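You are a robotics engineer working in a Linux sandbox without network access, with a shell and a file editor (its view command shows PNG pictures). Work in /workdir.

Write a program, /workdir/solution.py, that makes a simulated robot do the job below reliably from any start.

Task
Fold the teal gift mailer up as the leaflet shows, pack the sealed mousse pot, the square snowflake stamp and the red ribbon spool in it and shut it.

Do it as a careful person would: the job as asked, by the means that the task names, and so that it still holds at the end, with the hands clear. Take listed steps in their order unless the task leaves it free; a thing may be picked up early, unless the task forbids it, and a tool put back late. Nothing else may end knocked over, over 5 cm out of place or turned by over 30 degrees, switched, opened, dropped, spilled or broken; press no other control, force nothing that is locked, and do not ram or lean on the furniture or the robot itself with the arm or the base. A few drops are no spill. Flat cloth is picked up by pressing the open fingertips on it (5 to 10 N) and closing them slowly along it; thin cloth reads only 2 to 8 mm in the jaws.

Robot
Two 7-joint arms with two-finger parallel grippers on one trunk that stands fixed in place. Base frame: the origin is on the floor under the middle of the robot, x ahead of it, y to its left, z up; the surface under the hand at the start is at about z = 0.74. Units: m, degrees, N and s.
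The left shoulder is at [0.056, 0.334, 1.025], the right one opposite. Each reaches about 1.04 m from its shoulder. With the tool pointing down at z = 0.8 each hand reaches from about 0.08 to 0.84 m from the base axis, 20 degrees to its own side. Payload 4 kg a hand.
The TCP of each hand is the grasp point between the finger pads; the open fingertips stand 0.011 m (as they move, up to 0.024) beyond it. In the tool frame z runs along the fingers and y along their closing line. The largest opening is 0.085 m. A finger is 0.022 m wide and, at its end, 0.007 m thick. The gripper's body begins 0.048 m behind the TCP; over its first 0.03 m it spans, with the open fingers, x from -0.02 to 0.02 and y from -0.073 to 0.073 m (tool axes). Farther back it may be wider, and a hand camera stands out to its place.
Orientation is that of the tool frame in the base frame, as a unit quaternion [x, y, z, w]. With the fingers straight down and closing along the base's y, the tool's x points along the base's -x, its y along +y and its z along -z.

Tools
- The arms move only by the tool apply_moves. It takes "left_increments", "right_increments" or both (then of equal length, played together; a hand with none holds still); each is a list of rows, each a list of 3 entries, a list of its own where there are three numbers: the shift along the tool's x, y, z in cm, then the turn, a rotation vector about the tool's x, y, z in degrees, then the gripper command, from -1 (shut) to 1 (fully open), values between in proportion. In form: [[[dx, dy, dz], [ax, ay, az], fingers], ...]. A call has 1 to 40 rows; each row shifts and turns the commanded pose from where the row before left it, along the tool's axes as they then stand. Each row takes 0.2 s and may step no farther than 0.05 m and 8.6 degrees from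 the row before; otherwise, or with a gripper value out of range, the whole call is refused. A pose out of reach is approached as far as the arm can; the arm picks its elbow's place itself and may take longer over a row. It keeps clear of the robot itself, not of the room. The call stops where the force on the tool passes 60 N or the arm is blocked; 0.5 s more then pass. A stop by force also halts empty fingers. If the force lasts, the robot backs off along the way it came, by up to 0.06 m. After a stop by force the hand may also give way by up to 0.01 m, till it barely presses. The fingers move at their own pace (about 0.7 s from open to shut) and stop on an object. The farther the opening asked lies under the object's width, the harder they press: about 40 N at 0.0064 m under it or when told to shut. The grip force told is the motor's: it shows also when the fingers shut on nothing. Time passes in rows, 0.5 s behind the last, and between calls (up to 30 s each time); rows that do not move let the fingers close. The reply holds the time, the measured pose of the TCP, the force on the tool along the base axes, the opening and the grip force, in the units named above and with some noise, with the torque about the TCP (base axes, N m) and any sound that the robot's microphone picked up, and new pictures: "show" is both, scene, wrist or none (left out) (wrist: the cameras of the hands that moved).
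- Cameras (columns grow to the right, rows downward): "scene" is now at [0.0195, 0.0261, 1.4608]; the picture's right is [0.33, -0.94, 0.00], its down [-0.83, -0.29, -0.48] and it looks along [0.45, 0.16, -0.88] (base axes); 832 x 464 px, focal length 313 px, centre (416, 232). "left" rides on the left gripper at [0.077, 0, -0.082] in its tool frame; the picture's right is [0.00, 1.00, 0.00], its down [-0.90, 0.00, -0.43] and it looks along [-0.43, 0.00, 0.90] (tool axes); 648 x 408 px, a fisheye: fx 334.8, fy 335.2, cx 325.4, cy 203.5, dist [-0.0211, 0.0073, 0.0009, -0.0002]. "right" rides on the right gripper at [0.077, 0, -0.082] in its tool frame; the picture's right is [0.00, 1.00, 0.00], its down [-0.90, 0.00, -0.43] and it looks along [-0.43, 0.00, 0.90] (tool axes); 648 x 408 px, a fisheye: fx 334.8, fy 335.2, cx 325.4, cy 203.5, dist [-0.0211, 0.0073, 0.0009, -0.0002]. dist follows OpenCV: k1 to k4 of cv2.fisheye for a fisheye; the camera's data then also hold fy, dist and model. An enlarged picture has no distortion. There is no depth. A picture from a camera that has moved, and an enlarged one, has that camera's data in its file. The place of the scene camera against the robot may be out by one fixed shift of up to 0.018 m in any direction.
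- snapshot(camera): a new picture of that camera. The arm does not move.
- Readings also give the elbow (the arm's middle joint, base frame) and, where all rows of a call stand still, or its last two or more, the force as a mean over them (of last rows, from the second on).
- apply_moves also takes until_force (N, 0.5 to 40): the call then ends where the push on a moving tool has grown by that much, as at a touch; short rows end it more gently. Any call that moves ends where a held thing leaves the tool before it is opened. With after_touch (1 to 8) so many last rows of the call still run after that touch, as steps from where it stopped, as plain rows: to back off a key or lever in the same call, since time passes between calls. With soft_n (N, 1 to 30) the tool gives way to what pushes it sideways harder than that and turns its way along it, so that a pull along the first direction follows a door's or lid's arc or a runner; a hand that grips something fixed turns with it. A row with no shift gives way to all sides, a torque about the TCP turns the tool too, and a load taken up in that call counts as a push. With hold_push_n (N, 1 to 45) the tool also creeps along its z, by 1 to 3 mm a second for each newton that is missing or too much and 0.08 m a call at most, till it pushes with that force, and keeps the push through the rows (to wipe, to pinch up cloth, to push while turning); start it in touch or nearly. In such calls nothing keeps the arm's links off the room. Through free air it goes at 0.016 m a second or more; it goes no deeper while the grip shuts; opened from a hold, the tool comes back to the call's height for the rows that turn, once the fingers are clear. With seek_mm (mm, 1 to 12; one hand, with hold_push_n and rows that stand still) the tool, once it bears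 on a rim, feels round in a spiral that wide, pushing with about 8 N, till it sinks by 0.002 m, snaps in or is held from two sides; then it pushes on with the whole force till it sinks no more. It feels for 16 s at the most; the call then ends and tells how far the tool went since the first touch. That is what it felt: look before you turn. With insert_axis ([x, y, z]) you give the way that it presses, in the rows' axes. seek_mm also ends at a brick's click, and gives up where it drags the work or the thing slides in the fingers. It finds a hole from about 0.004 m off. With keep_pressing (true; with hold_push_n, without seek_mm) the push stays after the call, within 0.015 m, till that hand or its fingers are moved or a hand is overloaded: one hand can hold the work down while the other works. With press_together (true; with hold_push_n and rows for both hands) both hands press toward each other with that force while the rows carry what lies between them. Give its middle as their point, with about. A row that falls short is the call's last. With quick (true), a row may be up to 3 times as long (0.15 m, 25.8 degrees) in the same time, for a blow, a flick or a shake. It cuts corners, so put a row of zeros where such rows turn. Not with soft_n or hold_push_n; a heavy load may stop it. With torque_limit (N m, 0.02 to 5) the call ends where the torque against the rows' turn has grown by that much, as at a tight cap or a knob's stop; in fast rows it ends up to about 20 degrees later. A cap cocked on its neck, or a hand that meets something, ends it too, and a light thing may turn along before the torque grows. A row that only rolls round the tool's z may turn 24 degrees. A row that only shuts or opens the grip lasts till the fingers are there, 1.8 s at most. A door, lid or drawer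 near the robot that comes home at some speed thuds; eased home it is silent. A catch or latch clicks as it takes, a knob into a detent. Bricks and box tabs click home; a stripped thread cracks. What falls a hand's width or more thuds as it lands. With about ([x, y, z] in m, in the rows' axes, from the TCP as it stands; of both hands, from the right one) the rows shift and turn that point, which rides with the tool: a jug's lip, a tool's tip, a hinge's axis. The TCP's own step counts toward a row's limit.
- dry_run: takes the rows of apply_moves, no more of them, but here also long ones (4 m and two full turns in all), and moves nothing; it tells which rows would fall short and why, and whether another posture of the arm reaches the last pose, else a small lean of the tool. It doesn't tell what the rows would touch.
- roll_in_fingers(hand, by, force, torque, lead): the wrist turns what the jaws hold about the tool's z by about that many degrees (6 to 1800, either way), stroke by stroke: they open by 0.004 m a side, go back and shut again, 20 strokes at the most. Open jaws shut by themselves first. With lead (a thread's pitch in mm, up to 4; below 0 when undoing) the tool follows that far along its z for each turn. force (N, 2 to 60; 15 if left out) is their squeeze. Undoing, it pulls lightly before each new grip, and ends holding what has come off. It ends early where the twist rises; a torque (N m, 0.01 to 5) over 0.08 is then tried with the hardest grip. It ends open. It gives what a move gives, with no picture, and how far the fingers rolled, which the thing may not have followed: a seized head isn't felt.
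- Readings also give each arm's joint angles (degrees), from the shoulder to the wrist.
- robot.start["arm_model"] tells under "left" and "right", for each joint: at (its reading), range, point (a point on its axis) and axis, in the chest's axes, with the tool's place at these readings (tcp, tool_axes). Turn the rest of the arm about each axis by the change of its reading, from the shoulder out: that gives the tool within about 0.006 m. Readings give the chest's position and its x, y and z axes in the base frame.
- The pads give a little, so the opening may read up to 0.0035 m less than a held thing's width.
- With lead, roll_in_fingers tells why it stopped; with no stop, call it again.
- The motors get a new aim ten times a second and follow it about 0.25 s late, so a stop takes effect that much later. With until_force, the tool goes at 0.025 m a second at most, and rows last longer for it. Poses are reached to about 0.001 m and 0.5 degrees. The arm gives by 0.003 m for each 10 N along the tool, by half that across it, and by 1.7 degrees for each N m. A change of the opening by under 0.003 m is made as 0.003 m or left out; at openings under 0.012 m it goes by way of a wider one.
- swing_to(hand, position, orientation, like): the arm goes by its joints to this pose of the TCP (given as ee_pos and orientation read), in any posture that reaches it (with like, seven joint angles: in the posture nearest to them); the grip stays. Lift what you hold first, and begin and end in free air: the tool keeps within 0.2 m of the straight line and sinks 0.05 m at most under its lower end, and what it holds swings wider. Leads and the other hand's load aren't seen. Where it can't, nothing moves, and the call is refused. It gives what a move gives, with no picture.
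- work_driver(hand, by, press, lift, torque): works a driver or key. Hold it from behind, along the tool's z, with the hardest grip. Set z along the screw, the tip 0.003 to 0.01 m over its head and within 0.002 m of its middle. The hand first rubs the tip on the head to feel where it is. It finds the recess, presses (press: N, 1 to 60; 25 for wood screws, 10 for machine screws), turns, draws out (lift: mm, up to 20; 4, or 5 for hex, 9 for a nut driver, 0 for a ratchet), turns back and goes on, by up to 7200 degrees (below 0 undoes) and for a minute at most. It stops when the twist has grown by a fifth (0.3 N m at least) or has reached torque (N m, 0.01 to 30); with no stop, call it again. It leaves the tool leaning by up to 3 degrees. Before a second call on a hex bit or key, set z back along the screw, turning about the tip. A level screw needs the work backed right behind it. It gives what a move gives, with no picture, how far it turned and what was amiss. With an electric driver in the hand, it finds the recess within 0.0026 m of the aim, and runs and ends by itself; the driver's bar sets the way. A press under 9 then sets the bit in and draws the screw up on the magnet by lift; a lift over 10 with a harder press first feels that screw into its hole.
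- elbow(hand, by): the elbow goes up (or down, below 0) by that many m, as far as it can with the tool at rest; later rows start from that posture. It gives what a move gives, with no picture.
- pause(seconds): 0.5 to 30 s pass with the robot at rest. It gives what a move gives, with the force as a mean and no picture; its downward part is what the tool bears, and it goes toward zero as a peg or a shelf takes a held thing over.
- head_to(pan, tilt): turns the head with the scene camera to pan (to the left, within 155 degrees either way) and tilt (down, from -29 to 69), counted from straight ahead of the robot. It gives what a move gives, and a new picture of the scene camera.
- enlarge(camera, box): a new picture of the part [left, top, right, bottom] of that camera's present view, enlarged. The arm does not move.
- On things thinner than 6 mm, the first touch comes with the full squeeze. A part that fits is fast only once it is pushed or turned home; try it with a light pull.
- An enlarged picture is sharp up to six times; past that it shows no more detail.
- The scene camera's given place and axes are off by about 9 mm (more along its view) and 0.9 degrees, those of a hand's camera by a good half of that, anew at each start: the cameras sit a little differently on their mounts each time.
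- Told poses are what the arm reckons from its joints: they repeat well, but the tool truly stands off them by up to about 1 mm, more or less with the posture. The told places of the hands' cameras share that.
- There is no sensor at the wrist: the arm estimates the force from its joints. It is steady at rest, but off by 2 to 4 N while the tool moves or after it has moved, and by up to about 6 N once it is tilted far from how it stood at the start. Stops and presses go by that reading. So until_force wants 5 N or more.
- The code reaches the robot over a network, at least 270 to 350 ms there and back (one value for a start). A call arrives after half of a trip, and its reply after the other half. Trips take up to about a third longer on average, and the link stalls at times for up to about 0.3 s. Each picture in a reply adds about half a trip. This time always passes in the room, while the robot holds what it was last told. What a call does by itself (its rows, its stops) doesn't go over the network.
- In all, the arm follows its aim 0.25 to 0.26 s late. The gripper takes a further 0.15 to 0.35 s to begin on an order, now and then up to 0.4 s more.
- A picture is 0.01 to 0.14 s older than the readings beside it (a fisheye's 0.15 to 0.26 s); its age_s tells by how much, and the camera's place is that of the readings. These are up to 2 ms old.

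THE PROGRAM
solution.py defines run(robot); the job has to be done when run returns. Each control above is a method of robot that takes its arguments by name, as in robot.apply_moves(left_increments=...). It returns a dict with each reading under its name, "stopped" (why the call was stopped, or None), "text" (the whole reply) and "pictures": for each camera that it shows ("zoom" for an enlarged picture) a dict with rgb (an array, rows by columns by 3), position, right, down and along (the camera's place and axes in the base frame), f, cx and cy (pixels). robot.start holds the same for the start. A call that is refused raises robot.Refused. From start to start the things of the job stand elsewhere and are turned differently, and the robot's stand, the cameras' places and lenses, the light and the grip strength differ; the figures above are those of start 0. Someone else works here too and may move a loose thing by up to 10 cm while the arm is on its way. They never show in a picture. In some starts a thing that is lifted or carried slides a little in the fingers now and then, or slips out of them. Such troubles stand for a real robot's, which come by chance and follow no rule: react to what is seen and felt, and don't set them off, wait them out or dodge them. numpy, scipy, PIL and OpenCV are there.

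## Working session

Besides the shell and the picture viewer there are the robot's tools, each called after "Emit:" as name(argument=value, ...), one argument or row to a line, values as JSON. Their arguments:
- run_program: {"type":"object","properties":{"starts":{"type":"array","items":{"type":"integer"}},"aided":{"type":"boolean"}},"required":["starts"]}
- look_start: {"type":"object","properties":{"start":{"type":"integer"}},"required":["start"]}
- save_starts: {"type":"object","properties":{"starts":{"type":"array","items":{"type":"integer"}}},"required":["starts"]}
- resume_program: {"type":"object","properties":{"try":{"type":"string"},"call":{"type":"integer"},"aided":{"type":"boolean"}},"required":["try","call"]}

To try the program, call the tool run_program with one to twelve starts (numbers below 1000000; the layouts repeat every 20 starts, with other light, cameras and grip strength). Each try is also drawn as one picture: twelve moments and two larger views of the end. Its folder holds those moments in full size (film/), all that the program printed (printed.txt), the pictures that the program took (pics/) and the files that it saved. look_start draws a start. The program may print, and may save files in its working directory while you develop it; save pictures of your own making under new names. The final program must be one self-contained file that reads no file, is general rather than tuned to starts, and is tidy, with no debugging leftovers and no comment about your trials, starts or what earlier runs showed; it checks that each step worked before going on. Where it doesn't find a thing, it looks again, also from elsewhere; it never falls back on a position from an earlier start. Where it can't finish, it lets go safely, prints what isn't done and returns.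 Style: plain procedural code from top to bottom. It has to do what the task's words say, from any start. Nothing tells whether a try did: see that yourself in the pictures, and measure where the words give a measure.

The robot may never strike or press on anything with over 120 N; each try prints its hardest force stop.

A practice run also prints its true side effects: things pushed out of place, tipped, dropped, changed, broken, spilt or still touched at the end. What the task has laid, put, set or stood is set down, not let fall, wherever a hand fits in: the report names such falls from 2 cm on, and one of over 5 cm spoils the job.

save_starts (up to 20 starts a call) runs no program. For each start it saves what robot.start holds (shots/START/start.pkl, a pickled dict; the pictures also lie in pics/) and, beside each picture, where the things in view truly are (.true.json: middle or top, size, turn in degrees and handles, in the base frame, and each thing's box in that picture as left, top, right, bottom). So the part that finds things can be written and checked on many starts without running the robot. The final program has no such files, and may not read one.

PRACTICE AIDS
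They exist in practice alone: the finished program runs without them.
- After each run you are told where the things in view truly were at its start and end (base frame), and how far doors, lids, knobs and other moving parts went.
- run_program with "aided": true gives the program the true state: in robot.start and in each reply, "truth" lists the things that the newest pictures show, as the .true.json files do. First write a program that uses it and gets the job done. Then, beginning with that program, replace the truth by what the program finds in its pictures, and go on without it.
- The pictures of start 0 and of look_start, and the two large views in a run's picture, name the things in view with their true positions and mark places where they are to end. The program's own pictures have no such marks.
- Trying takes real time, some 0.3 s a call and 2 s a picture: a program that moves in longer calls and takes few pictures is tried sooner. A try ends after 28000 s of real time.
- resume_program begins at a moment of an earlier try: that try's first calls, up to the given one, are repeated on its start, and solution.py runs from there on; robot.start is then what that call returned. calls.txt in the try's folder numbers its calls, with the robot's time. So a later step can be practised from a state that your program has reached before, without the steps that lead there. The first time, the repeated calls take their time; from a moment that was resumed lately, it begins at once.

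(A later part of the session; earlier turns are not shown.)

```bash
cd /workdir/src; cat p6_pack.py p7_run.py; cat dbg.py b.sh rs.py; cat /tmp/ex.py
```

```text
# ---------------------------------------------------------------- packing

# name: (place in the box, lean of the hand toward the robot, its tilt to the side)
SEATS = {POT: ((44, -16), 6, -10), STAMP: ((-46, -18), 0, 10), SPOOL: ((0, 26), 18, 0)}


def seated(name, within=13):
    return name in items and np.linalg.norm(to_box(items[name].middle)[:2] - SEATS[name][0]) < within


def search_items():
    """Look over the table from several places until every item has been seen."""
    for outward, y, tilt in ((0, -40, -25), (0, 40, 8), (120, -40, -25), (120, 40, 8)):
        if len(items) == len(WIDTHS):
            return
        move({side: Pose(vec(side * (220 + outward), y, 290), rx(tilt) @ inward(side, 10), OPEN) for side in SIDES})
        note_items([photo(side) for side in SIDES], [name for name in WIDTHS if name not in items])


def sight(name):
    """Measure an item with the right hand's camera straight above it."""
    for _ in range(5):
        search_items()
        if name not in items:
            break
        middle = items.pop(name).middle
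        x, y, _ = to_box(middle)
        move({1: Pose(vec(x + 62, y, 120 if x > 170 else 290), ACROSS[1], OPEN)})
        seen = find_item(photo(1), name, middle, 140)
        if seen:
            items[name] = seen
            if np.linalg.norm(seen.middle - middle) < 20:
                return
    raise Unfinished(f"the {name} was not found")


def best_grasp(name):
    """The grasp of an item that leaves the fingers most room and is in easy reach."""
    item = items[name]
    middle = to_box(item.middle)

    def grasp(spin):
        return Pose(vec(*middle[:2], 11), rz(spin) @ rx(SEATS[name][1]) @ ALONG, WIDTHS[name] + 24)

    def cost(spin):
        fingers = middle + np.outer(SIDES, rz(spin)[:, 0]) * 40
        stretch = np.linalg.norm(to_base(backed(grasp(spin), WRIST).tip)[:2] - SHOULDER[1])
        spare = [np.linalg.norm(fingers - to_box(items[other].middle), axis=1).min() - 42
                 for other in items if other != name]
        spare += [np.linalg.norm(np.maximum(np.abs(fingers[:, :2]) - (95, 58), 0), axis=1).min() - 45,
                  stretch - 265, 700 - stretch]
        return abs(spin + 20) / 30 - min(0, *spare)

    period = 180 if item.lying else 90 if name == STAMP else 15
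    return grasp(min(np.arange((item.turn - box["yaw"]) % period - 180, 46, period), key=cost))


def holds(grasp):
    return reading(1, "gripper_width") * 1000 > grasp.gap + 1 or reading(1, "grip_force") > 2.5


def pick(name):
    """Take an item that has just been sighted; returns the hand's pose as it grips."""
    middle, grasp = items[name].middle, best_grasp(name)
    move({1: [moved(grasp, z=110), moved(grasp, z=45)]})
    seen = find_item(photo(1), name, middle, 140)
    if not seen or np.linalg.norm(seen.middle - middle) > 14:
        raise Interrupted(f"the {name} has moved")
    move({1: grasp}, step=10, until_force=8)
    for gap in range(WIDTHS[name] - 3, 18, -3):
        grasp = opened(grasp, gap)
        move({1: grasp})
        if holds(grasp):
            return grasp
    raise Interrupted(f"the {name} is not between the fingers")


def set_down(pose):
    """Lower what the right hand holds until it stands, and let go."""
    try:
        move({1: pose}, step=10, holding=True, until_force=8)
    except Interrupted:
        if present(1).tip[2] > pose.tip[2] + 14:
            raise
    loose = opened(present(1), pose.gap + 11)
    move({1: loose})
    move({1: [moved(loose, z=40), moved(loose, y=-10, z=100)]}, step=20)


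def carry(grasp, rest, height):
    """Take the gripped item to its rest; if it meets something on the way, put it back."""
    try:
        move({1: [moved(grasp, z=height), moved(rest, y=-10, z=height), moved(rest, z=0.85 * height)]},
             step=30, holding=True)
        set_down(rest)
    except Interrupted:
        if holds(grasp):
            move({1: [moved(present(1), z=height + 15 - present(1).tip[2]), moved(grasp, z=height)]}, holding=True)
            set_down(grasp)
        raise
    look()


def in_the_way(name, goal):
    return name in items and items[name].middle[1] > goal["y"] - 268


def set_aside(name, goal):
    """Carry an item to the right of where the flaps and the hands need room."""
    sight(name)
    spot = vec(max(items[name].middle[0], room["edge"] + 70), goal["y"] - 325, TABLE)
    while any(np.linalg.norm(items[other].middle - spot) < 70 for other in items if other != name):
        spot[1] -= 20
    grasp = pick(name)
    carry(grasp, grasp._replace(tip=to_box(spot) + (0, 0, grasp.tip[2])), 32)


def slide_home(name):
    """Press lightly on an item that lies astray in the box, and slide it to its seat."""
    def above(x, y, z):
        return Pose(vec(x, y, z), ry(-x / 6) @ rx(6 + y / 4) @ ALONG, 0)

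    x, y, _ = to_box(items[name].middle)
    move({1: [above(x, y - 20, 200), above(x, y, 65)]})
    with suppress(Interrupted):
        move({1: above(x, y, 15)}, step=3, until_force=5)
    height = present(1).tip[2] - 1.5
    move({1: [above(x, y, height), above(*SEATS[name][0], height)]}, step=6)
    move({1: moved(present(1), y=-10, z=100)})
    look()


def pack(name):
    sight(name)
    if np.any(np.abs(to_box(items[name].middle)[:2]) > (90, 56)):
        grasp, (place, lean, tilt) = pick(name), SEATS[name]
        height = grasp.tip[2] + 1 + WIDTHS[name] / 2 * abs(sin(tilt))
        carry(grasp, Pose(vec(*place, height), ry(tilt) @ rx(lean) @ ALONG, grasp.gap), 78)
    elif not seated(name, 9):
        slide_home(name)


# ---------------------------------------------------------------- the lid

def fold_tuck(most):
    """Fold the tuck flap while the left hand holds the lid."""
    def push(angle):
        axes = ry(33) @ rx(np.interp(angle, (30, 150), (-8, 12))) @ ALONG
        return behind("tuck", -5, 224 + np.interp(angle, (0, 90, 150), (32, 36, 32)), axes, {"tuck": angle})

    grip = turned(Pose(vec(-64, 56.5, 103), ry(-65) @ ACROSS[-1], 30), rx(box["back"] - 90), vec(0, 56.5, CARD / 2))
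    start = push(-25)
    approach({-1: [backed(grip, 130), backed(grip, 90)], 1: [moved(start, 150, -10, 60), moved(start, z=40)]})
    move({-1: grip, 1: start}, step=15)
    move({-1: opened(grip, 0)})
    move({1: [push(angle) for angle in (0, 20, 40, *range(60, most, 15), most)]}, step=12)
    wait(7)
    move({1: [*(push(angle) for angle in range(most - 15, 65, -15)), push(65), moved(push(65), 0, -20, 30)]}, step=15)
    move({-1: grip})
    move({-1: backed(grip, 130), 1: moved(push(65), 150, -40, 50)})
    look({"tuck": 80, "lid": 0})


def fold_wing(side, effort):
    """Fold a wing of the lid while the other hand holds the front wall."""
    wing, most = f"{SIDE[side]} wing", 178 + 6 * effort

    def push(angle):
        axes = rz(side * np.interp(angle, (30, 150), (10, -14))) @ ry(side * 68) @ ACROSS[side]
        return behind(wing, side * (82 + np.interp(angle, (0, 90, 150), (31, 34, 31))), 178, axes, {wing: angle})

    start, grip = push(-25), backed(at_front(-side, 89, 20), 8)
    approach({side: [moved(start, side * 70, -10, 40), moved(start, side * 35, 0, 10)],
              -side: [parked(-side), backed(grip, 62)]})
    move({side: start, -side: grip}, step=15)
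    move({-side: opened(grip, 0)})
    move({-side: moved(opened(grip, 0), z=-3)})
    move({side: [push(angle) for angle in (0, 20, 40, *range(60, most, 15), most)]}, step=12)
    wait(5)
    move({side: [*(push(angle) for angle in range(150, 59, -15)), moved(push(60), side * 50, 0, 20)]}, step=15)
    move({-side: grip})
    move({-side: [backed(grip, 62), parked(-side, 20)], side: moved(push(60), side * 90, 0, 60)})
    look({wing: 91})


def astride_lid(angle, reach, gap, lean=0):
    """The rear finger tip on the lid, reach from its crease; the other finger is before the tuck flap."""
    turn, shift = panel_frames({**box, "back": 90.5, "lid": angle})["lid"]
    return Pose(turn @ (0, 114.6 + reach, 0) + shift - rx(lean) @ (0, gap / 2, 0), rx(lean) @ ACROSS[-1], gap)


def shut_lid(effort):
    """Bring the lid forward, squeeze the tuck flap in behind the front wall and press the lid down."""
    def stop(gap):
        return touching((0, -57.75 - gap, 22), (0, -1, 0), rz(-30) @ ry(58) @ ALONG)

    def forward(angle):
        return astride_lid(angle, np.interp(angle, (0, 30, 55), (80, 74, 60)), 80)

    first = min(box["lid"], 50) - 5
    approach({-1: [moved(forward(first), -100, -10, 80), moved(forward(first), z=60)],
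              1: [parked(1), moved(stop(20), 70, 0, 90), moved(stop(15), 20, 0, 20)]})
    move({-1: forward(first), 1: [stop(8), stop(0)]}, step=8)
    move({-1: [forward(angle) for angle in np.linspace(first, 55, 8)]}, step=8)
    move({1: [moved(stop(15), 20), moved(stop(20), 130, 20, 60)]})
    narrow = 48.5 - effort
    for gap in (70, 60, narrow):
        move({-1: astride_lid(55, 60, gap)})
    move({-1: [astride_lid(angle, 60, narrow, angle - 55) for angle in (58, 61, 64, 67, 70)]}, step=5)
    for gap in (62, 72, 84):
        move({-1: astride_lid(70, 60, gap, 15)})
    move({-1: [astride_lid(angle, 60, 84, 15) for angle in (75, 80, 85, 90, 96)]}, step=4)
    wait(3)
    move({-1: astride_lid(80, 60, 84, 15)}, step=6)
    move({-1: moved(astride_lid(80, 60, 84, 15), z=90), 1: parked(1)})
    look({"lid": 90, "tuck": 90})


# ---------------------------------------------------------------- the job

EAR_IN = 87


def until(done, action, what, goal=None, tries=4):
    """Repeat a step, with more effort each time, until the pictures show it done.

    With a goal, the mailer is first put back there if it has strayed.
    """
    effort = 0
    for _ in range(tries + 5):
        if done() or effort == tries:
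            break
        if goal and off_place(goal, 18, 9):
            place(goal)
        try:
            action(effort)
            effort += 1
        except Interrupted as reason:
            print(f"Starting anew on {what}: {reason}")
            withdraw()
            look({name: box[name] for name in FOLDS})
    if not done():
        raise Unfinished(what)


def place(goal):
    slide = shift_box if box["front"] > 50 else drag_blank
    until(lambda: not off_place(goal, 13, 5), lambda _: slide(goal), "placing the mailer", tries=7)


def ears_in(side):
    return min(box[f"{SIDE[side]} front ear"], box[f"{SIDE[side]} back ear"]) >= EAR_IN


def make_room(goal):
    for name in WIDTHS:
        until(lambda: not in_the_way(name, goal), lambda _: set_aside(name, goal), f"moving the {name} aside")


def do_job():
    survey()
    goal = work_place()
    make_room(goal)
    place(goal)
    calibrate()
    until(lambda: box["front"] > 70, raise_front, "the front wall", goal)
    goal["x"] = min(goal["x"], 475)
    until(lambda: box["back"] > 68, raise_back, "the back wall", goal)
    goal["x"] = 532
    make_room(goal)
    for side in SIDES:
        until(lambda: ears_in(side), lambda effort: fold_ears(side, effort), "the ears", goal)
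    until(lambda: min(box["front"], box["back"]) > 75, stand_walls, "the long walls", goal)
    for side in SIDES:
        until(lambda: latched[side] and box[f"{SIDE[side]} outer"] > 82,
              lambda effort: fold_side(side, effort), "the side walls", goal)
    goal["y"] = np.clip(goal["y"], 130, 155)
    for name in 2 * list(WIDTHS):    # the second round checks that each item has stayed in its seat
        until(lambda: seated(name), lambda _: pack(name), f"packing the {name}", goal)
    until(lambda: box["tuck"] > 72, lambda effort: fold_tuck(146 + 10 * effort), "the tuck flap", goal)
    for side in SIDES:
        until(lambda: box[f"{SIDE[side]} wing"] > 87, lambda effort: fold_wing(side, effort), "the wings", goal)
    until(lambda: box["lid"] > 86, shut_lid, "shutting the lid", goal)


def run(the_robot):
    global robot
    robot = the_robot
    readings.update(robot.start)
    for side in SIDES:
        aims[side], gaps[side] = measured(side), float(reading(side, "gripper_width")) * 1000
    try:
        do_job()
    except (Unfinished, Interrupted, robot.Refused) as reason:
        withdraw()
        print(f"Not done: {reason}")


# ======== dev only
import pickle, sys, os, inspect
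np.set_printoptions(precision=1, suppress=True, linewidth=200)
TRUTH = {}; LOG = []; NCALL = [0]
CHEAT = True
import builtins
OUT = []; QUIET = True
def print(*a):
    OUT.append(" ".join(map(str, a)))
    if not QUIET or OUT[-1].startswith(("Not done", "Starting")): builtins.print(OUT[-1])
TN = {"front wall": "front", "back wall": "back", "tuck flap": "tuck", "lid": "lid"}
for _n in SIDE.values(): TN.update({f"{_n} front ear": f"{_n} front ear", f"{_n} back ear": f"{_n} back ear", f"{_n} outer wall": f"{_n} outer", f"{_n} wall top": f"{_n} top", f"{_n} inner wall": f"{_n} inner", f"{_n} lid wing": f"{_n} wing"})
ITN = {POT: "sealed mousse pot", STAMP: "square snowflake stamp", SPOOL: "red ribbon spool"}
def ab(n): return {"front": "F", "back": "B", "tuck": "T"}.get(n) or (n[0].upper() + "".join(w[0] for w in n.split()[1:]) if " " in n else n)
def note(r):
    for t in r.get("truth") or []: TRUTH[t["name"].replace("teal gift mailer ", "")] = dict(t, at=r.get("t", readings.get("t")))
    for k, t in TRUTH.items():
        if "pivot" not in t and "centre" in t and (k in ITN.values() or k == "teal gift mailer"): HIST.setdefault(k, []).append((NCALL[0], t["at"], t["centre"], t.get("yaw"), t.get("tilt")))
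HIST = {}
_call = call
def call(tool, **k):
    NCALL[0] += 1; r = _call(tool, **k); note(r); ELB.append(round(reading(1, "elbow")[1] * 1000))
    if tool == "apply_moves":
        if r["stopped"] and ("left the tool" not in r["stopped"] or "pack" in [f.function for f in inspect.stack()[:5]]): print("  !stop", NCALL[0], r["stopped"][:90])
        for l in r["text"].splitlines():
            if "heard" in l or "short" in l: print("  ", NCALL[0], l[:150])
    for l in r["text"].splitlines():
        if "heard" in l and tool != "apply_moves": print("  ", NCALL[0], l[:150])
    if tool in ("apply_moves", "pause"):
        fs = [f.function for f in inspect.stack(0)[1:8]]; TR.append(next((f for f in fs if f not in ("move", "wait", "<lambda>")), "")[:11] + trace(k))
        if any(f in TRACE for f in fs): print(TR[-1])
    return r
TRACE = (); WAS = {}; WAS2 = {}; ELB = []; TR = []
def true_state():
    m = TRUTH["teal gift mailer"]; c = np.array(m["centre"][:2]) * 1000; R = rz(m["yaw"])[:2, :2]
    A, b = [[1, 0, 0], [0, 1, 0], [0, 0, 100]], [0, 0, 0]
    for n, l in {"front wall": (0, -56.5), "back wall": (0, 56.5), "left outer wall": (-93.2, 0), "right outer wall": (93.2, 0)}.items():
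        if n in TRUTH and TRUTH[n]["at"] == m["at"]:
            v = R @ l; A += [[1, 0, -v[1]], [0, 1, v[0]]]; b += list(np.array(TRUTH[n]["pivot"][:2]) * 1000 - c - v)
    d = np.linalg.lstsq(np.array(A, float), np.array(b), rcond=None)[0]
    s = dict(x=c[0] + d[0], y=c[1] + d[1], yaw=m["yaw"] + np.degrees(d[2]))
    s.update({TN[n]: t["now"] for n, t in TRUTH.items() if n in TN and t["at"] >= readings["t"] - 1.5})
    return s
def changes(WAS=WAS):
    s = true_state(); out = [f"{ab(k)}={v:.0f}" for k, v in s.items() if abs(v - WAS.get(k, 0)) > 1.6]
    WAS.update({k: v for k, v in s.items() if abs(v - WAS.get(k, 0)) > 1.6}); return " ".join(out)
def trace(k):
    out = f"  {NCALL[0]}" + (" STOP " + readings["stopped"][:70] if readings.get("stopped") else "")
    for s in SIDES:
        if f"{SIDE[s]}_increments" in k or "seconds" in k:
            p, R = measured(s); w = float(reading(s, "gripper_width")) * 1000
            out += f" {SIDE[s][0]}{to_box(p + R[:, 2] * beyond_tcp(w)).round(1)} F{(reading(s, 'force') @ rz(box['yaw'])).round()} w{w:.1f}/{float(reading(s, 'grip_force')):.0f}".replace(". ", " ").replace(".]", "]")
    if TRUTH:
        out += " | " + changes(WAS2)
        for n, t in ITN.items():
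            if t in TRUTH and np.linalg.norm(np.subtract(TRUTH[t]["centre"], WAS2.get(n, 0))) > 0.0015:
                WAS2[n] = TRUTH[t]["centre"]; out += f" {n[:3]}{to_box(np.array(WAS2[n]) * 1000).round()}t{TRUTH[t].get('tilt')}"
    return re.sub(" +", " ", out)
def packv(v): return {k: (cv2.imencode(".png", v["raw"])[1] if k == "raw" else v[k]) for k in ("raw", "side", "position", "right", "down", "along", "f", "fy", "cx", "cy", "dist")}
_view_of = view_of
SHOT = []
def view_of(side, picture):
    v = _view_of(side, picture); SHOT.append(packv(dict(v, raw=picture["rgb"]))); return v
def log(kind, **k):
    LOG.append(dict(kind=kind, call=NCALL[0], t=readings["t"], views=list(SHOT), box=dict(box), mounts=dict(mounts), room=dict(room), items={k: tuple(v) for k, v in items.items()}, truth=true_state() if TRUTH else None,
                    titems={n: TRUTH.get(t) for n, t in ITN.items()}, aims=dict(aims), gaps=dict(gaps), q={s: reading(s, "joint angles") for s in SIDES}, **k)); SHOT.clear()
def errs():
    if not TRUTH:
        out = " ".join(f"{ab(k)}={v:.0f}" for k, v in box.items() if abs(v - WAS.get(k, 0)) > 2.5); WAS.update({k: v for k, v in box.items() if abs(v - WAS.get(k, 0)) > 2.5}); return out
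    s = true_state()
    return changes() + f" err[{box['x'] - s['x']:.1f} {box['y'] - s['y']:.1f} {wrapped(box['yaw'] - s['yaw']):.1f}] " + " ".join(f"{ab(k)}{box[k] - v:+.0f}" for k, v in s.items() if k in FOLDS and abs(box[k] - v) > 3.5)
def stage(): return next((f.function for f in inspect.stack()[2:] if f.function not in ("look", "<lambda>", "approach", "locate")), "")
_locate = locate
def locate(views, changed=()):
    prior = dict(box); ok = _locate(views, changed)
    print(f"[{NCALL[0]} t{readings['t']:.0f}] {stage()} {'' if ok else 'FAILED'}", errs(), f"el{min(ELB)}" if ELB and min(ELB) < -400 else ""); ELB.clear()
    if CHEAT and TRUTH:
        s = true_state(); bad = {k: v for k, v in s.items() if abs(wrapped(box[k] - v)) > (13 if k.endswith(("top", "inner")) else 7 if k in FOLDS else 4.5)}
        if bad or not ok: print("   CHEAT", list(bad)); box.update(s); ok = True
    log("look", prior=prior, changed=list(changed), stage=stage()); return ok
_approach = approach
def approach(ways, *a, **k):
    try: return _approach(ways, *a, **k)
    finally: log("approach", stage=stage())
_find_blank = find_blank
def find_blank(views):
    s, q = _find_blank(views); keep = dict(box); box.update(s); print(f"[{NCALL[0]} t{readings['t']:.0f}] blank {q:.2f}", errs()); log("blank"); box.update(keep); return s, q
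_calibrate = calibrate
def calibrate():
    _calibrate(); print("calibrated", errs(), mounts[1], mounts[-1]); log("calibrate")
_find_item = find_item
def find_item(view, name, around, radius):
    r = _find_item(view, name, around, radius)
    if radius < 300:
        t = TRUTH.get(ITN[name])
        print("  ", name[:5], r and (r[0] - np.array(t["centre"]) * 1000 if t else r[0])[:2], r and t and name == STAMP and round(wrapped(r[1] - t["yaw"], 90)) or "", "LYING" * bool(r and r[2]), t and (to_box(np.array(t["centre"]) * 1000), t["tilt"])); log("item", name=name, around=around)
    return r
_work_place = work_place
def work_place():
    g = _work_place(); print("edge", room["edge"], "goal", g["x"], g["y"], {k[:5]: v[0][:2] for k, v in items.items()}); log("goal", goal={k: float(v) for k, v in g.items()}); return g
_run = run
def run(r):
    note(r.start); readings.update(r.start)
    try: _run(r)
    finally: open("out.txt", "w").write("\n".join(OUT) + "\n"); open("trace.txt", "w").write("\n".join(TR) + "\n"); pickle.dump(LOG, open("log.pkl", "wb")); pickle.dump(HIST, open("hist.pkl", "wb"))
_pack = pack
def pack(name):
    try: _pack(name)
    finally:
        t = TRUTH.get(ITN[name]); print("   packed", name[:5], name in items and to_box(items[name][0])[:2], t and (to_box(np.array(t["centre"]) * 1000), t["tilt"]))
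# sh b.sh [extra files]  -> dev build ; sh b.sh final -> clean build
cd /workdir/src
if [ "$1" = final ]; then cat p[0-7]_*.py > ../solution.py; else cat p[0-7]_*.py dbg.py "$@" > ../solution.py; fi
"""python3 rs.py RUN START CALL [trace functions...] : builds solution.py to go on from the look that ends at that call"""
from off import *
import os
n, s, c = int(sys.argv[1]), sys.argv[2], int(sys.argv[3]); L = load(n, s)
e = [e for e in L if e["call"] <= c][-1]
if e["call"] != c: print("looks at", [(e["call"], e.get("stage")) for e in L if e["kind"] in ("look", "calibrate")]); sys.exit()
b = {k: round(float(v), 2) for k, v in e["box"].items()}; r = e["room"]; cl = r["clutter"][::3].round().astype(int).tolist()
first = [x for x in L if x.get("goal")]
open("/tmp/rs.py", "w").write(f'''
TRACE = {tuple(sys.argv[4:])!r}; NCALL[0] = {c}; QUIET = False
def survey():
    box.update({b}); room.update(edge={r["edge"]}, clutter=np.array({cl}, float))
    mounts.update({{1: np.array({e["mounts"][1].tolist()}), -1: np.array({e["mounts"][-1].tolist()})}})
    items.update({{{", ".join(f"{k!r}: Item(np.array({v[0].round(1).tolist()}), {v[1]}, False)" for k, v in e["items"].items())}}})
    latched.update({{s: box[SIDE[s] + " outer"] > 82 and box[SIDE[s] + " inner"] > 70 for s in SIDES}})
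    for s in SIDES: gaps[s] = OPEN
    global place, calibrate, make_room, work_place
    keep = place, make_room
    def calibrate():
        global place, make_room
        place, make_room = keep
        if box["front"] > 50 and box["right outer"] > 80: make_room = lambda g: None
        look()
    place = make_room = lambda g: None
    g = {first[0]["goal"] if first else dict(x=b["x"], y=b["y"], yaw=-90)}
    work_place = lambda: g
''' + (open(os.environ["EXTRA"]).read() if "EXTRA" in os.environ else ""))
os.system("sh /workdir/src/b.sh /tmp/rs.py"); print("built", b["x"], b["y"])
DROPS = {POT: [(58, -28)], STAMP: [(0, -10)], SPOOL: [(-20, 25)]}
_carry = carry
def carry(grasp, rest, height):
    name = inspect.stack()[1].frame.f_locals["name"]
    if DROPS[name]:
        x, y = DROPS[name].pop(0); at = grasp._replace(tip=vec(x, y, 89), axes=rx(8) @ ALONG)
        move({1: [moved(grasp, z=78), at]}, step=30); move({1: opened(at, at.gap + 10)}); raise Interrupted("dev drop")
    _carry(grasp, rest, height)
def fold_tuck(most): raise Unfinished("test")
```

```bash
cd /workdir/runs/054_start15; cat out.txt | cut -c1-220 | head -70; grep -n "slide_home" trace.txt | head -12 | cut -c1-200
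```

```text
[194 t437] calibrate  x=542 y=159 yaw=-93 Rw=3 Rt=83 Lt=80 Rbe=90 Ro=90 Lo=90 Lbe=90 Ri=96 Li=99 err[1.5 -0.6 -0.0]  
[205 t465] fold_ears  y=192 yaw=-99 Rw=1 Lt=94 Li=85 Lfe=90 err[1.6 -0.7 -0.1] Lt-13 Li+14 
   CHEAT ['left inner']
[215 t484] shift_box  x=530 y=155 yaw=-90 err[1.9 -0.2 -0.1]  
   mouss [0.  0.1]   (array([ 301.7, -216.1,   12. ]), 0)
   mouss [ 4.9 -0.6]   (array([ 301.7, -216.1,   12. ]), 0)
  !stop 222 stopped in row 6 (right hand): the held thing left the tool; the commanded pose is now the
   packed mouss [ 301.6 -216.1] (array([ 323.7, -228. ,   13. ]), 0)
Starting anew on packing the mousse pot: dev drop
[230 t512] until   err[1.9 -0.2 -0.1] Rbe-4 
   mouss [ 0.9 -0.2]   (array([ 323.6, -228.2,   13. ]), 0)
   mouss [ 2.  -0.6]  LYING (array([ 323.6, -228.2,   13. ]), 0)
set_down 238 r[ 44.5 -15.1 17.8] F[-1 1 2] w44.8/4 | mou[ 44. -17. 19.]t10
set_down 239 r[ 44.4 -15.4 17.3] F[-0 0 1] w54.0/0 | mou[ 44. -17. 16.]t0
set_down 240 r[ 44.6 -24.7 117.9] F[-1 2 -0] w54.0/0 | 
[243 t543] carry   err[2.0 -0.2 -0.1] Rbe-4 
   packed mouss [ 40.5 -16.5] (array([ 44.2, -17. ,  16. ]), 0)
   snowf [1.  0.1] 1  (array([ 285.4, -144.6,   12. ]), 0)
   snowf [ 1.1 -0. ]   (array([ 244.5, -193.6,   12. ]), 0)
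   packed snowf [ 285.3 -143.6] (array([ 244.5, -193.6,   12. ]), 0)
Starting anew on packing the snowflake stamp: the snowflake stamp has moved
[253 t560] until   err[2.6 0.0 -0.1] Rbe-4 
   snowf [1.1 0.3]   (array([ 239.8, -202.1,   12. ]), 0)
   snowf [ 0.3 -0.3]   (array([ 239.8, -202.1,   12. ]), 0)
   packed snowf [ 239.5 -201. ] (array([ 0.4, -8.6, 15. ]), 0)
Starting anew on packing the snowflake stamp: dev drop
[267 t590] until   err[1.6 -0.1 0.1] Rbe-4 Lbe-4 
   snowf [ 1.4 -7. ] 2 LYING (array([ 0.3, -8.2, 15. ]), 0)
slide_home 270 r[ 9 -7.6 66 ] F[-1 1 0] w0.0/24 | 
  !stop 271 stopped in row 15 (right hand): the force on the tool changed by as much as was asked; the
slide_home 271 STOP stopped in row 15 (right hand): the force on the tool changed by as mu r[ 8.1 -8.2 27.6] F[-0 1 0] w0.0/24 | 
slide_home 272 r[-45.8 -17.4 25.7] F[ 0 2 -0] w0.0/24 | x=529 y=165 mou[ 36. -18. 16.]t0 sno[-10. -9. 15.]t0
slide_home 273 r[-45.9 -27 125.5] F[-2 2 1] w0.0/24 | 
look 274 r[175.9 41.7 270 ] F[-1 1 -2] w84.8/0 l[-175 39.9 269.5] F[-1 2 -0] w85.2/0 | 
[276 t613] slide_home  y=165 err[1.5 -0.3 -0.3] Rbe-4 Lbe-4 
   packed snowf [ 3.5 -7. ] (array([-0.6, -7.5, 15. ]), 0)
   snowf [ 1. -7.] 1 LYING (array([-0.6, -7.5, 15. ]), 0)
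slide_home 279 r[ 5.8 -5.7 65.3] F[-1 2 0] w0.0/22 | 
  !stop 280 stopped in row 15 (right hand): the force on the tool changed by as much as was asked; the
slide_home 280 STOP stopped in row 15 (right hand): the force on the tool changed by as mu r[ 6.3 -5.2 27.4] F[-1 1 2] w0.0/22 | 
slide_home 281 r[-46 -18.6 27.5] F[ 0 3 -0] w0.0/21 | x=527 y=170 mou[ 39. -18. 16.]t0 sno[ -7. -10. 15.]t0
slide_home 282 r[-46 -28.9 126 ] F[-2 1 -0] w0.0/22 | 
look 283 r[174.9 39.3 270.2] F[-1 2 -3] w85.2/0 l[-175 39.1 270.1] F[-2 1 -2] w85.2/0 | 
[285 t635] slide_home  x=527 y=170 err[1.4 -0.2 0.0] Rbe-4 Lbe-4 
   packed snowf [ 8.9 -7. ] (array([-0.9, -7.4, 15. ]), 0)
   snowf [ 1.4 -0.9]   (array([-0.9, -7.4, 15. ]), 0)
slide_home 288 r[-0.1 -6 64.7] F[-2 3 -1] w0.0/22 | 
  !stop 289 stopped in row 14 (right hand): the force on the tool changed by as much as was asked; the
slide_home 289 STOP stopped in row 14 (right hand): the force on the tool changed by as mu r[ 0.4 -6.3 27.4] F[0 3 1] w0.0/22 | 
slide_home 290 r[-46.3 -17.2 27.6] F[-1 2 1] w0.0/23 | y=173 mou[ 43. -16. 16.]t0 sno[-3. -7. 15.]t0
slide_home 291 r[-45.6 -27.5 126.3] F[-0 1 -0] w0.0/22 | 
look 292 r[175.8 40.1 270.3] F[-0 -1 -1] w85.2/0 l[-175.5 39.5 270 ] F[ 0 2 -1] w85.2/0 | 
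[294 t654] slide_home  y=173 err[1.4 -0.2 -0.1] Rbe-4 Lbe-4 
   packed snowf [ 2.5 -6.7] (array([-0.5, -7. , 15. ]), 0)
   snowf [0.6 0.2] -1  (array([-0.5, -7. , 15. ]), 0)
slide_home 297 r[-1.3 -7.6 64.1] F[-1 1 -0] w0.0/21 | 
  !stop 298 stopped in row 14 (right hand): the force on the tool changed by as much as was asked; the
slide_home 298 STOP stopped in row 14 (right hand): the force on the tool changed by as mu r[-1.1 -7.2 27.1] F[-2 2 0] w0.0/20 | 
slide_home 299 r[-45.8 -18.3 27.3] F[-0 2 0] w0.0/22 | y=176 mou[ 42. -17. 16.]t0 sno[-7. -8. 15.]t0
slide_home 300 r[-45.6 -29 127.1] F[-2 1 -0] w0.0/22 | 
look 301 r[175.2 37.8 269.8] F[-1 2 -4] w84.8/0 l[-174.6 40.4 269.9] F[-0 2 -1] w85.2/0 | 
[303 t675] slide_home  y=176 err[1.3 -0.3 0.1] Rbe-4 Lbe-4 
   packed snowf [-0.3 -7.3] (array([-3. , -7.3, 15. ]), 0)
Not done: packing the snowflake stamp
53:slide_home 270 r[ 9 -7.6 66 ] F[-1 1 0] w0.0/24 | 
54:slide_home 271 STOP stopped in row 15 (right hand): the force on the tool changed by as mu r[ 8.1 -8.2 27.6] F[-0 1 0] w0.0/24 | 
55:slide_home 272 r[-45.8 -17.4 25.7] F[ 0 2 -0] w0.0/24 | x=529 y=165 mou[ 36. -18. 16.]t0 sno[-10. -9. 15.]t0
56:slide_home 273 r[-45.9 -27 125.5] F[-2 2 1] w0.0/24 | 
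59:slide_home 279 r[ 5.8 -5.7 65.3] F[-1 2 0] w0.0/22 | 
60:slide_home 280 STOP stopped in row 15 (right hand): the force on the tool changed by as mu r[ 6.3 -5.2 27.4] F[-1 1 2] w0.0/22 | 
61:slide_home 281 r[-46 -18.6 27.5] F[ 0 3 -0] w0.0/21 | x=527 y=170 mou[ 39. -18. 16.]t0 sno[ -7. -10. 15.]t0
62:slide_home 282 r[-46 -28.9 126 ] F[-2 1 -0] w0.0/22 | 
65:slide_home 288 r[-0.1 -6 64.7] F[-2 3 -1] w0.0/22 | 
66:slide_home 289 STOP stopped in row 14 (right hand): the force on the tool changed by as mu r[ 0.4 -6.3 27.4] F[0 3 1] w0.0/22 | 
67:slide_home 290 r[-46.3 -17.2 27.6] F[-1 2 1] w0.0/23 | y=173 mou[ 43. -16. 16.]t0 sno[-3. -7. 15.]t0
68:slide_home 291 r[-45.6 -27.5 126.3] F[-0 1 -0] w0.0/22 | 
```

```bash
cd /workdir/runs; grep -h "heard" 051_start*/printed.txt 051_start*/out.txt 2>/dev/null | cut -c1-90 | sort | awk '{$1="";print}' | sort | uniq -c; cat ../src/ed.py; ls 051_start10; grep -n "fold_side\|stand_walls" 051_start10/printed.txt 051_start11/printed.txt | cut -c1-230 | head -20
```

```text
     10  heard: click, click
def sub(f, a, b):
    s = open(f).read(); assert s.count(a) == 1, (f, a, s.count(a)); open(f, 'w').write(s.replace(a, b))
def between(f, a, b, new):
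    s = open(f).read(); i = s.index(a); j = s.index(b, i + 1) if b else len(s); open(f, 'w').write(s[:i] + new + s[j:])
calls.txt
film
film.png
hist.pkl
log.pkl
out.txt
pics
printed.txt
solution.py
trace.txt
```

```bash
cd /workdir/runs; for s in 10 11; do grep -n "stand_walls" 051_start$s/out.txt | cut -c1-200 | head -2; grep -A1 "fold_side" 051_start$s/out.txt | cut -c1-230 | head -10; done; grep -h "^fold_side\|^press_tabs\|^look" 051_start11/trace.txt | awk '/fold_side/{f=1} f' | sed -n '14,62p' | cut -c1-150
```

```text
13:[152 t352] stand_walls  yaw=-92 Rw=6 err[-0.5 -0.1 0.3]  
[190 t422] fold_side  Ro=90 Rt=71 Ri=108 err[-0.3 -0.1 0.2] Rt+10 Ri-9 el-453
[221 t476] fold_side  y=201 yaw=-97 B=77 Ri=81 err[0.1 -0.1 0.4] Ri+21 el-402
   CHEAT ['right inner']
--
[268 t560] fold_side  x=526 y=128 yaw=-95 err[0.3 -0.4 0.2] Rt+95 Ri+33 el-458
   CHEAT ['right top', 'right inner']
[298 t610] fold_side  y=135 Rbe=82 Rt=54 Ri=119 Rfe=85 err[-0.3 -0.3 0.0] Rbe+8 Rt+38 Ri-20 Rfe+5 
   CHEAT ['right back ear', 'right top', 'right inner']
13:[151 t339] stand_walls  x=538 yaw=-92 Rw=5 err[-0.2 -0.2 0.3]  
[189 t407] fold_side  Ro=90 Ri=107 Rt=72 Rfe=90 err[0.3 -0.1 -0.2] Ri-8 Rt+10 el-449
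[220 t463] fold_side  y=199 yaw=-99 B=77 Ri=80 Rt=41 err[0.4 -0.2 0.1] Ri+23 Rt+72 el-404
   CHEAT ['right inner', 'right top']
--
[260 t535] fold_side  y=137 Rbe=82 Ri=119 Rt=56 Rfe=86 err[0.0 -1.2 0.4] Rbe+8 Ri-20 Rt+45 Rfe+4 
   CHEAT ['right back ear', 'right inner', 'right top']
[297 t600] fold_side  x=522 y=135 yaw=-98 Rbe=90 Ri=80 Rt=41 err[-0.1 -1.1 0.4] Ri+30 Rt+99 el-447
   CHEAT ['right inner', 'right top']
fold_side 172 r[85.9 -3.4 20.5] F[-0 -1 5] w18.7/12 | Rbe=89 Ri=110 Rfe=91
fold_side 173 r[90 -3.2 18.8] F[-0 -0 2] w10.0/16 | B=81 Ri=123
press_tabs 174 r[89.6 -3.6 16.8] F[-2 -0 -0] w14.0/0 | Ri=120
press_tabs 175 r[89.2 37.3 27.2] F[ 1 -2 0] w14.0/0 | Ri=117
press_tabs 176 r[90.4 37.6 27 ] F[ 4 -1 -2] w9.2/9 | Ri=121 Rt=59
press_tabs 177 r[89.8 37.6 26.8] F[ 5 -4 9] w9.2/10 | 
press_tabs 178 r[89.6 37.5 22.4] F[ 4 -4 12] w9.5/4 | Ri=115 Rt=65
press_tabs 179 r[88.8 37.2 21.9] F[ 3 -0 1] w9.5/26 | B=82 Ri=113 Rt=67
press_tabs 180 r[89 37.8 21.7] F[ 3 -5 17] w9.2/26 | 
press_tabs 181 r[88.9 38 21.7] F[ 4 -3 22] w9.5/26 | y=131
press_tabs 182 r[88.8 38.3 21.6] F[ 5 -7 26] w9.5/26 | Ri=110 Rt=70
press_tabs 183 r[88.4 38.6 21.4] F[ 5 -5 33] w9.5/26 | Ri=108 Rt=72
press_tabs 184 r[90.5 38 24.4] F[ 3 -1 -5] w9.5/26 | y=130 Ri=106 Rt=74
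fold_side 185 r[89.8 37.1 26.5] F[ 3 -1 -2] w30.5/0 l[-41 -55.4 29.2] F[-1 -2 2] w30.0/0 | Rt=72
fold_side 186 r[209.8 -40.7 129.9] F[0 1 0] w30.5/0 l[-210.9 -39.5 130.8] F[1 0 2] w30.0/0 | 
look 187 r[175.4 44.3 269.7] F[ 1 1 -0] w85.3/0 l[-177.3 34.8 271.4] F[-0 -1 0] w85.3/0 | 
fold_side 194 r[105 -2.3 10.3] F[3 2 5] w58.7/1 l[-40 -56.1 27.9] F[-1 -1 0] w29.5/0 | x=543 y=177 yaw=-94 B=80 F=80 Ro=55 Rbe=87 Ri=70 Rt=40
fold_side 195 l[-40.8 -55.5 28 ] F[-1 -2 0] w2.7/37 | x=540 y=179 yaw=-91 B=78 F=91 Ro=52
fold_side 196 l[-40.1 -55.5 27.9] F[ 1 -2 7] w2.7/37 | 
fold_side 197 r[74.5 -3.8 48.2] F[ 0 1 -0] w57.3/0 | Ro=50
fold_side 198 r[72.2 -3.7 49.4] F[ 2 -0 8] w48.8/3 | Rbe=90 Ri=73 Rt=43
fold_side 199 r[67.7 -3.4 54.2] F[ 2 -5 21] w45.5/6 | Ro=53 Rbe=98
fold_side 200 r[75.6 -2.3 36.1] F[3 1 5] w43.5/2 | B=84 Ro=22 Rbe=67 Rt=52
fold_side 201 r[79.6 -2.2 34.1] F[ 2 -2 6] w40.5/0 | Ro=19 Rbe=70 Ri=77
fold_side 202 r[81.4 -3.3 20.1] F[2 0 1] w38.7/0 | B=81 Ro=13 Rbe=88 Ri=104 Rt=59
fold_side 203 r[83.8 -3.8 15.8] F[ 2 -1 0] w28.5/0 | B=79 Ro=8 Ri=113 Rt=63
fold_side 204 r[86.5 -4.1 14.1] F[0 1 0] w16.5/0 | Ro=0 Ri=110 Rt=60
fold_side 205 r[90.9 -3.7 13.7] F[1 1 1] w8.8/0 | Rt=57
press_tabs 206 r[91 -3.6 12.8] F[2 0 1] w13.5/0 | Rt=60
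press_tabs 207 r[89.7 37.5 23.4] F[ 2 -2 1] w14.0/0 | Ri=108 Rt=58
press_tabs 208 r[90.7 37.4 23 ] F[ 1 -2 -0] w8.0/0 | 
press_tabs 209 r[89.8 37.5 17.6] F[ 1 -1 1] w8.0/1 | Ri=120
press_tabs 210 r[89.6 37.2 15.7] F[ 1 -3 9] w8.0/0 | Ri=124
press_tabs 211 r[89.5 37.2 15.6] F[ 2 -4 14] w8.0/1 | 
press_tabs 212 r[90.2 37.5 15.4] F[ 2 -5 19] w8.0/1 | Ri=130 Rt=52
press_tabs 213 r[90.4 37.6 15.2] F[ 4 -6 23] w8.0/1 | Ri=133 Rt=49
press_tabs 214 r[91 37.6 14.6] F[ 5 -7 28] w8.0/2 | Ri=140 Rt=41 Rfe=89
press_tabs 215 r[90.9 37.3 21.1] F[ 3 -1 -0] w7.5/0 | Ri=119 Rt=49
fold_side 216 r[90 36.8 22.5] F[ 2 -1 -0] w29.5/0 l[-41 -55.7 29.9] F[-2 -1 -1] w30.0/0 | y=190 F=80 Ri=116 Rt=50
fold_side 217 r[209.7 -39.4 127 ] F[ 0 1 -1] w29.5/0 l[-211.8 -40.1 129.5] F[ 1 -3 0] w30.0/0 | x=537 y=199 yaw=-99 Ri=80 Rt=41
look 218 r[173.8 45.1 266.3] F[0 2 0] w85.3/0 l[-179.9 35.6 270.2] F[-1 -0 0] w85.3/0 | B=77
look 228 r[174.4 39.1 269.7] F[ 1 1 -0] w84.8/0 l[-174.5 40.3 269.6] F[-4 -0 -0] w84.8/0 | 
fold_side 235 r[79.1 -3.8 39.8] F[0 2 1] w56.8/0 l[-39.3 -61 28.5] F[-1 -1 1] w30.0/0 | y=136 B=75 Ri=113 Rt=55
fold_side 236 l[-39.6 -60.6 27.9] F[-0 -2 2] w2.7/37 | Ro=10
fold_side 237 l[-39.9 -56.3 28.3] F[ 1 -3 6] w2.7/37 | F=90
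fold_side 238 r[75.3 -3.7 48.9] F[0 2 1] w56.8/0 | Ro=12 Ri=106 Rt=50
fold_side 239 r[73.7 -4.2 44.8] F[1 3 1] w48.0/0 | Ro=14
fold_side 240 r[74.1 -3.5 39 ] F[-0 1 1] w44.0/0 | 
fold_side 241 r[74.6 -4.2 32.1] F[ 0 -0 -0] w40.8/0 | 
```

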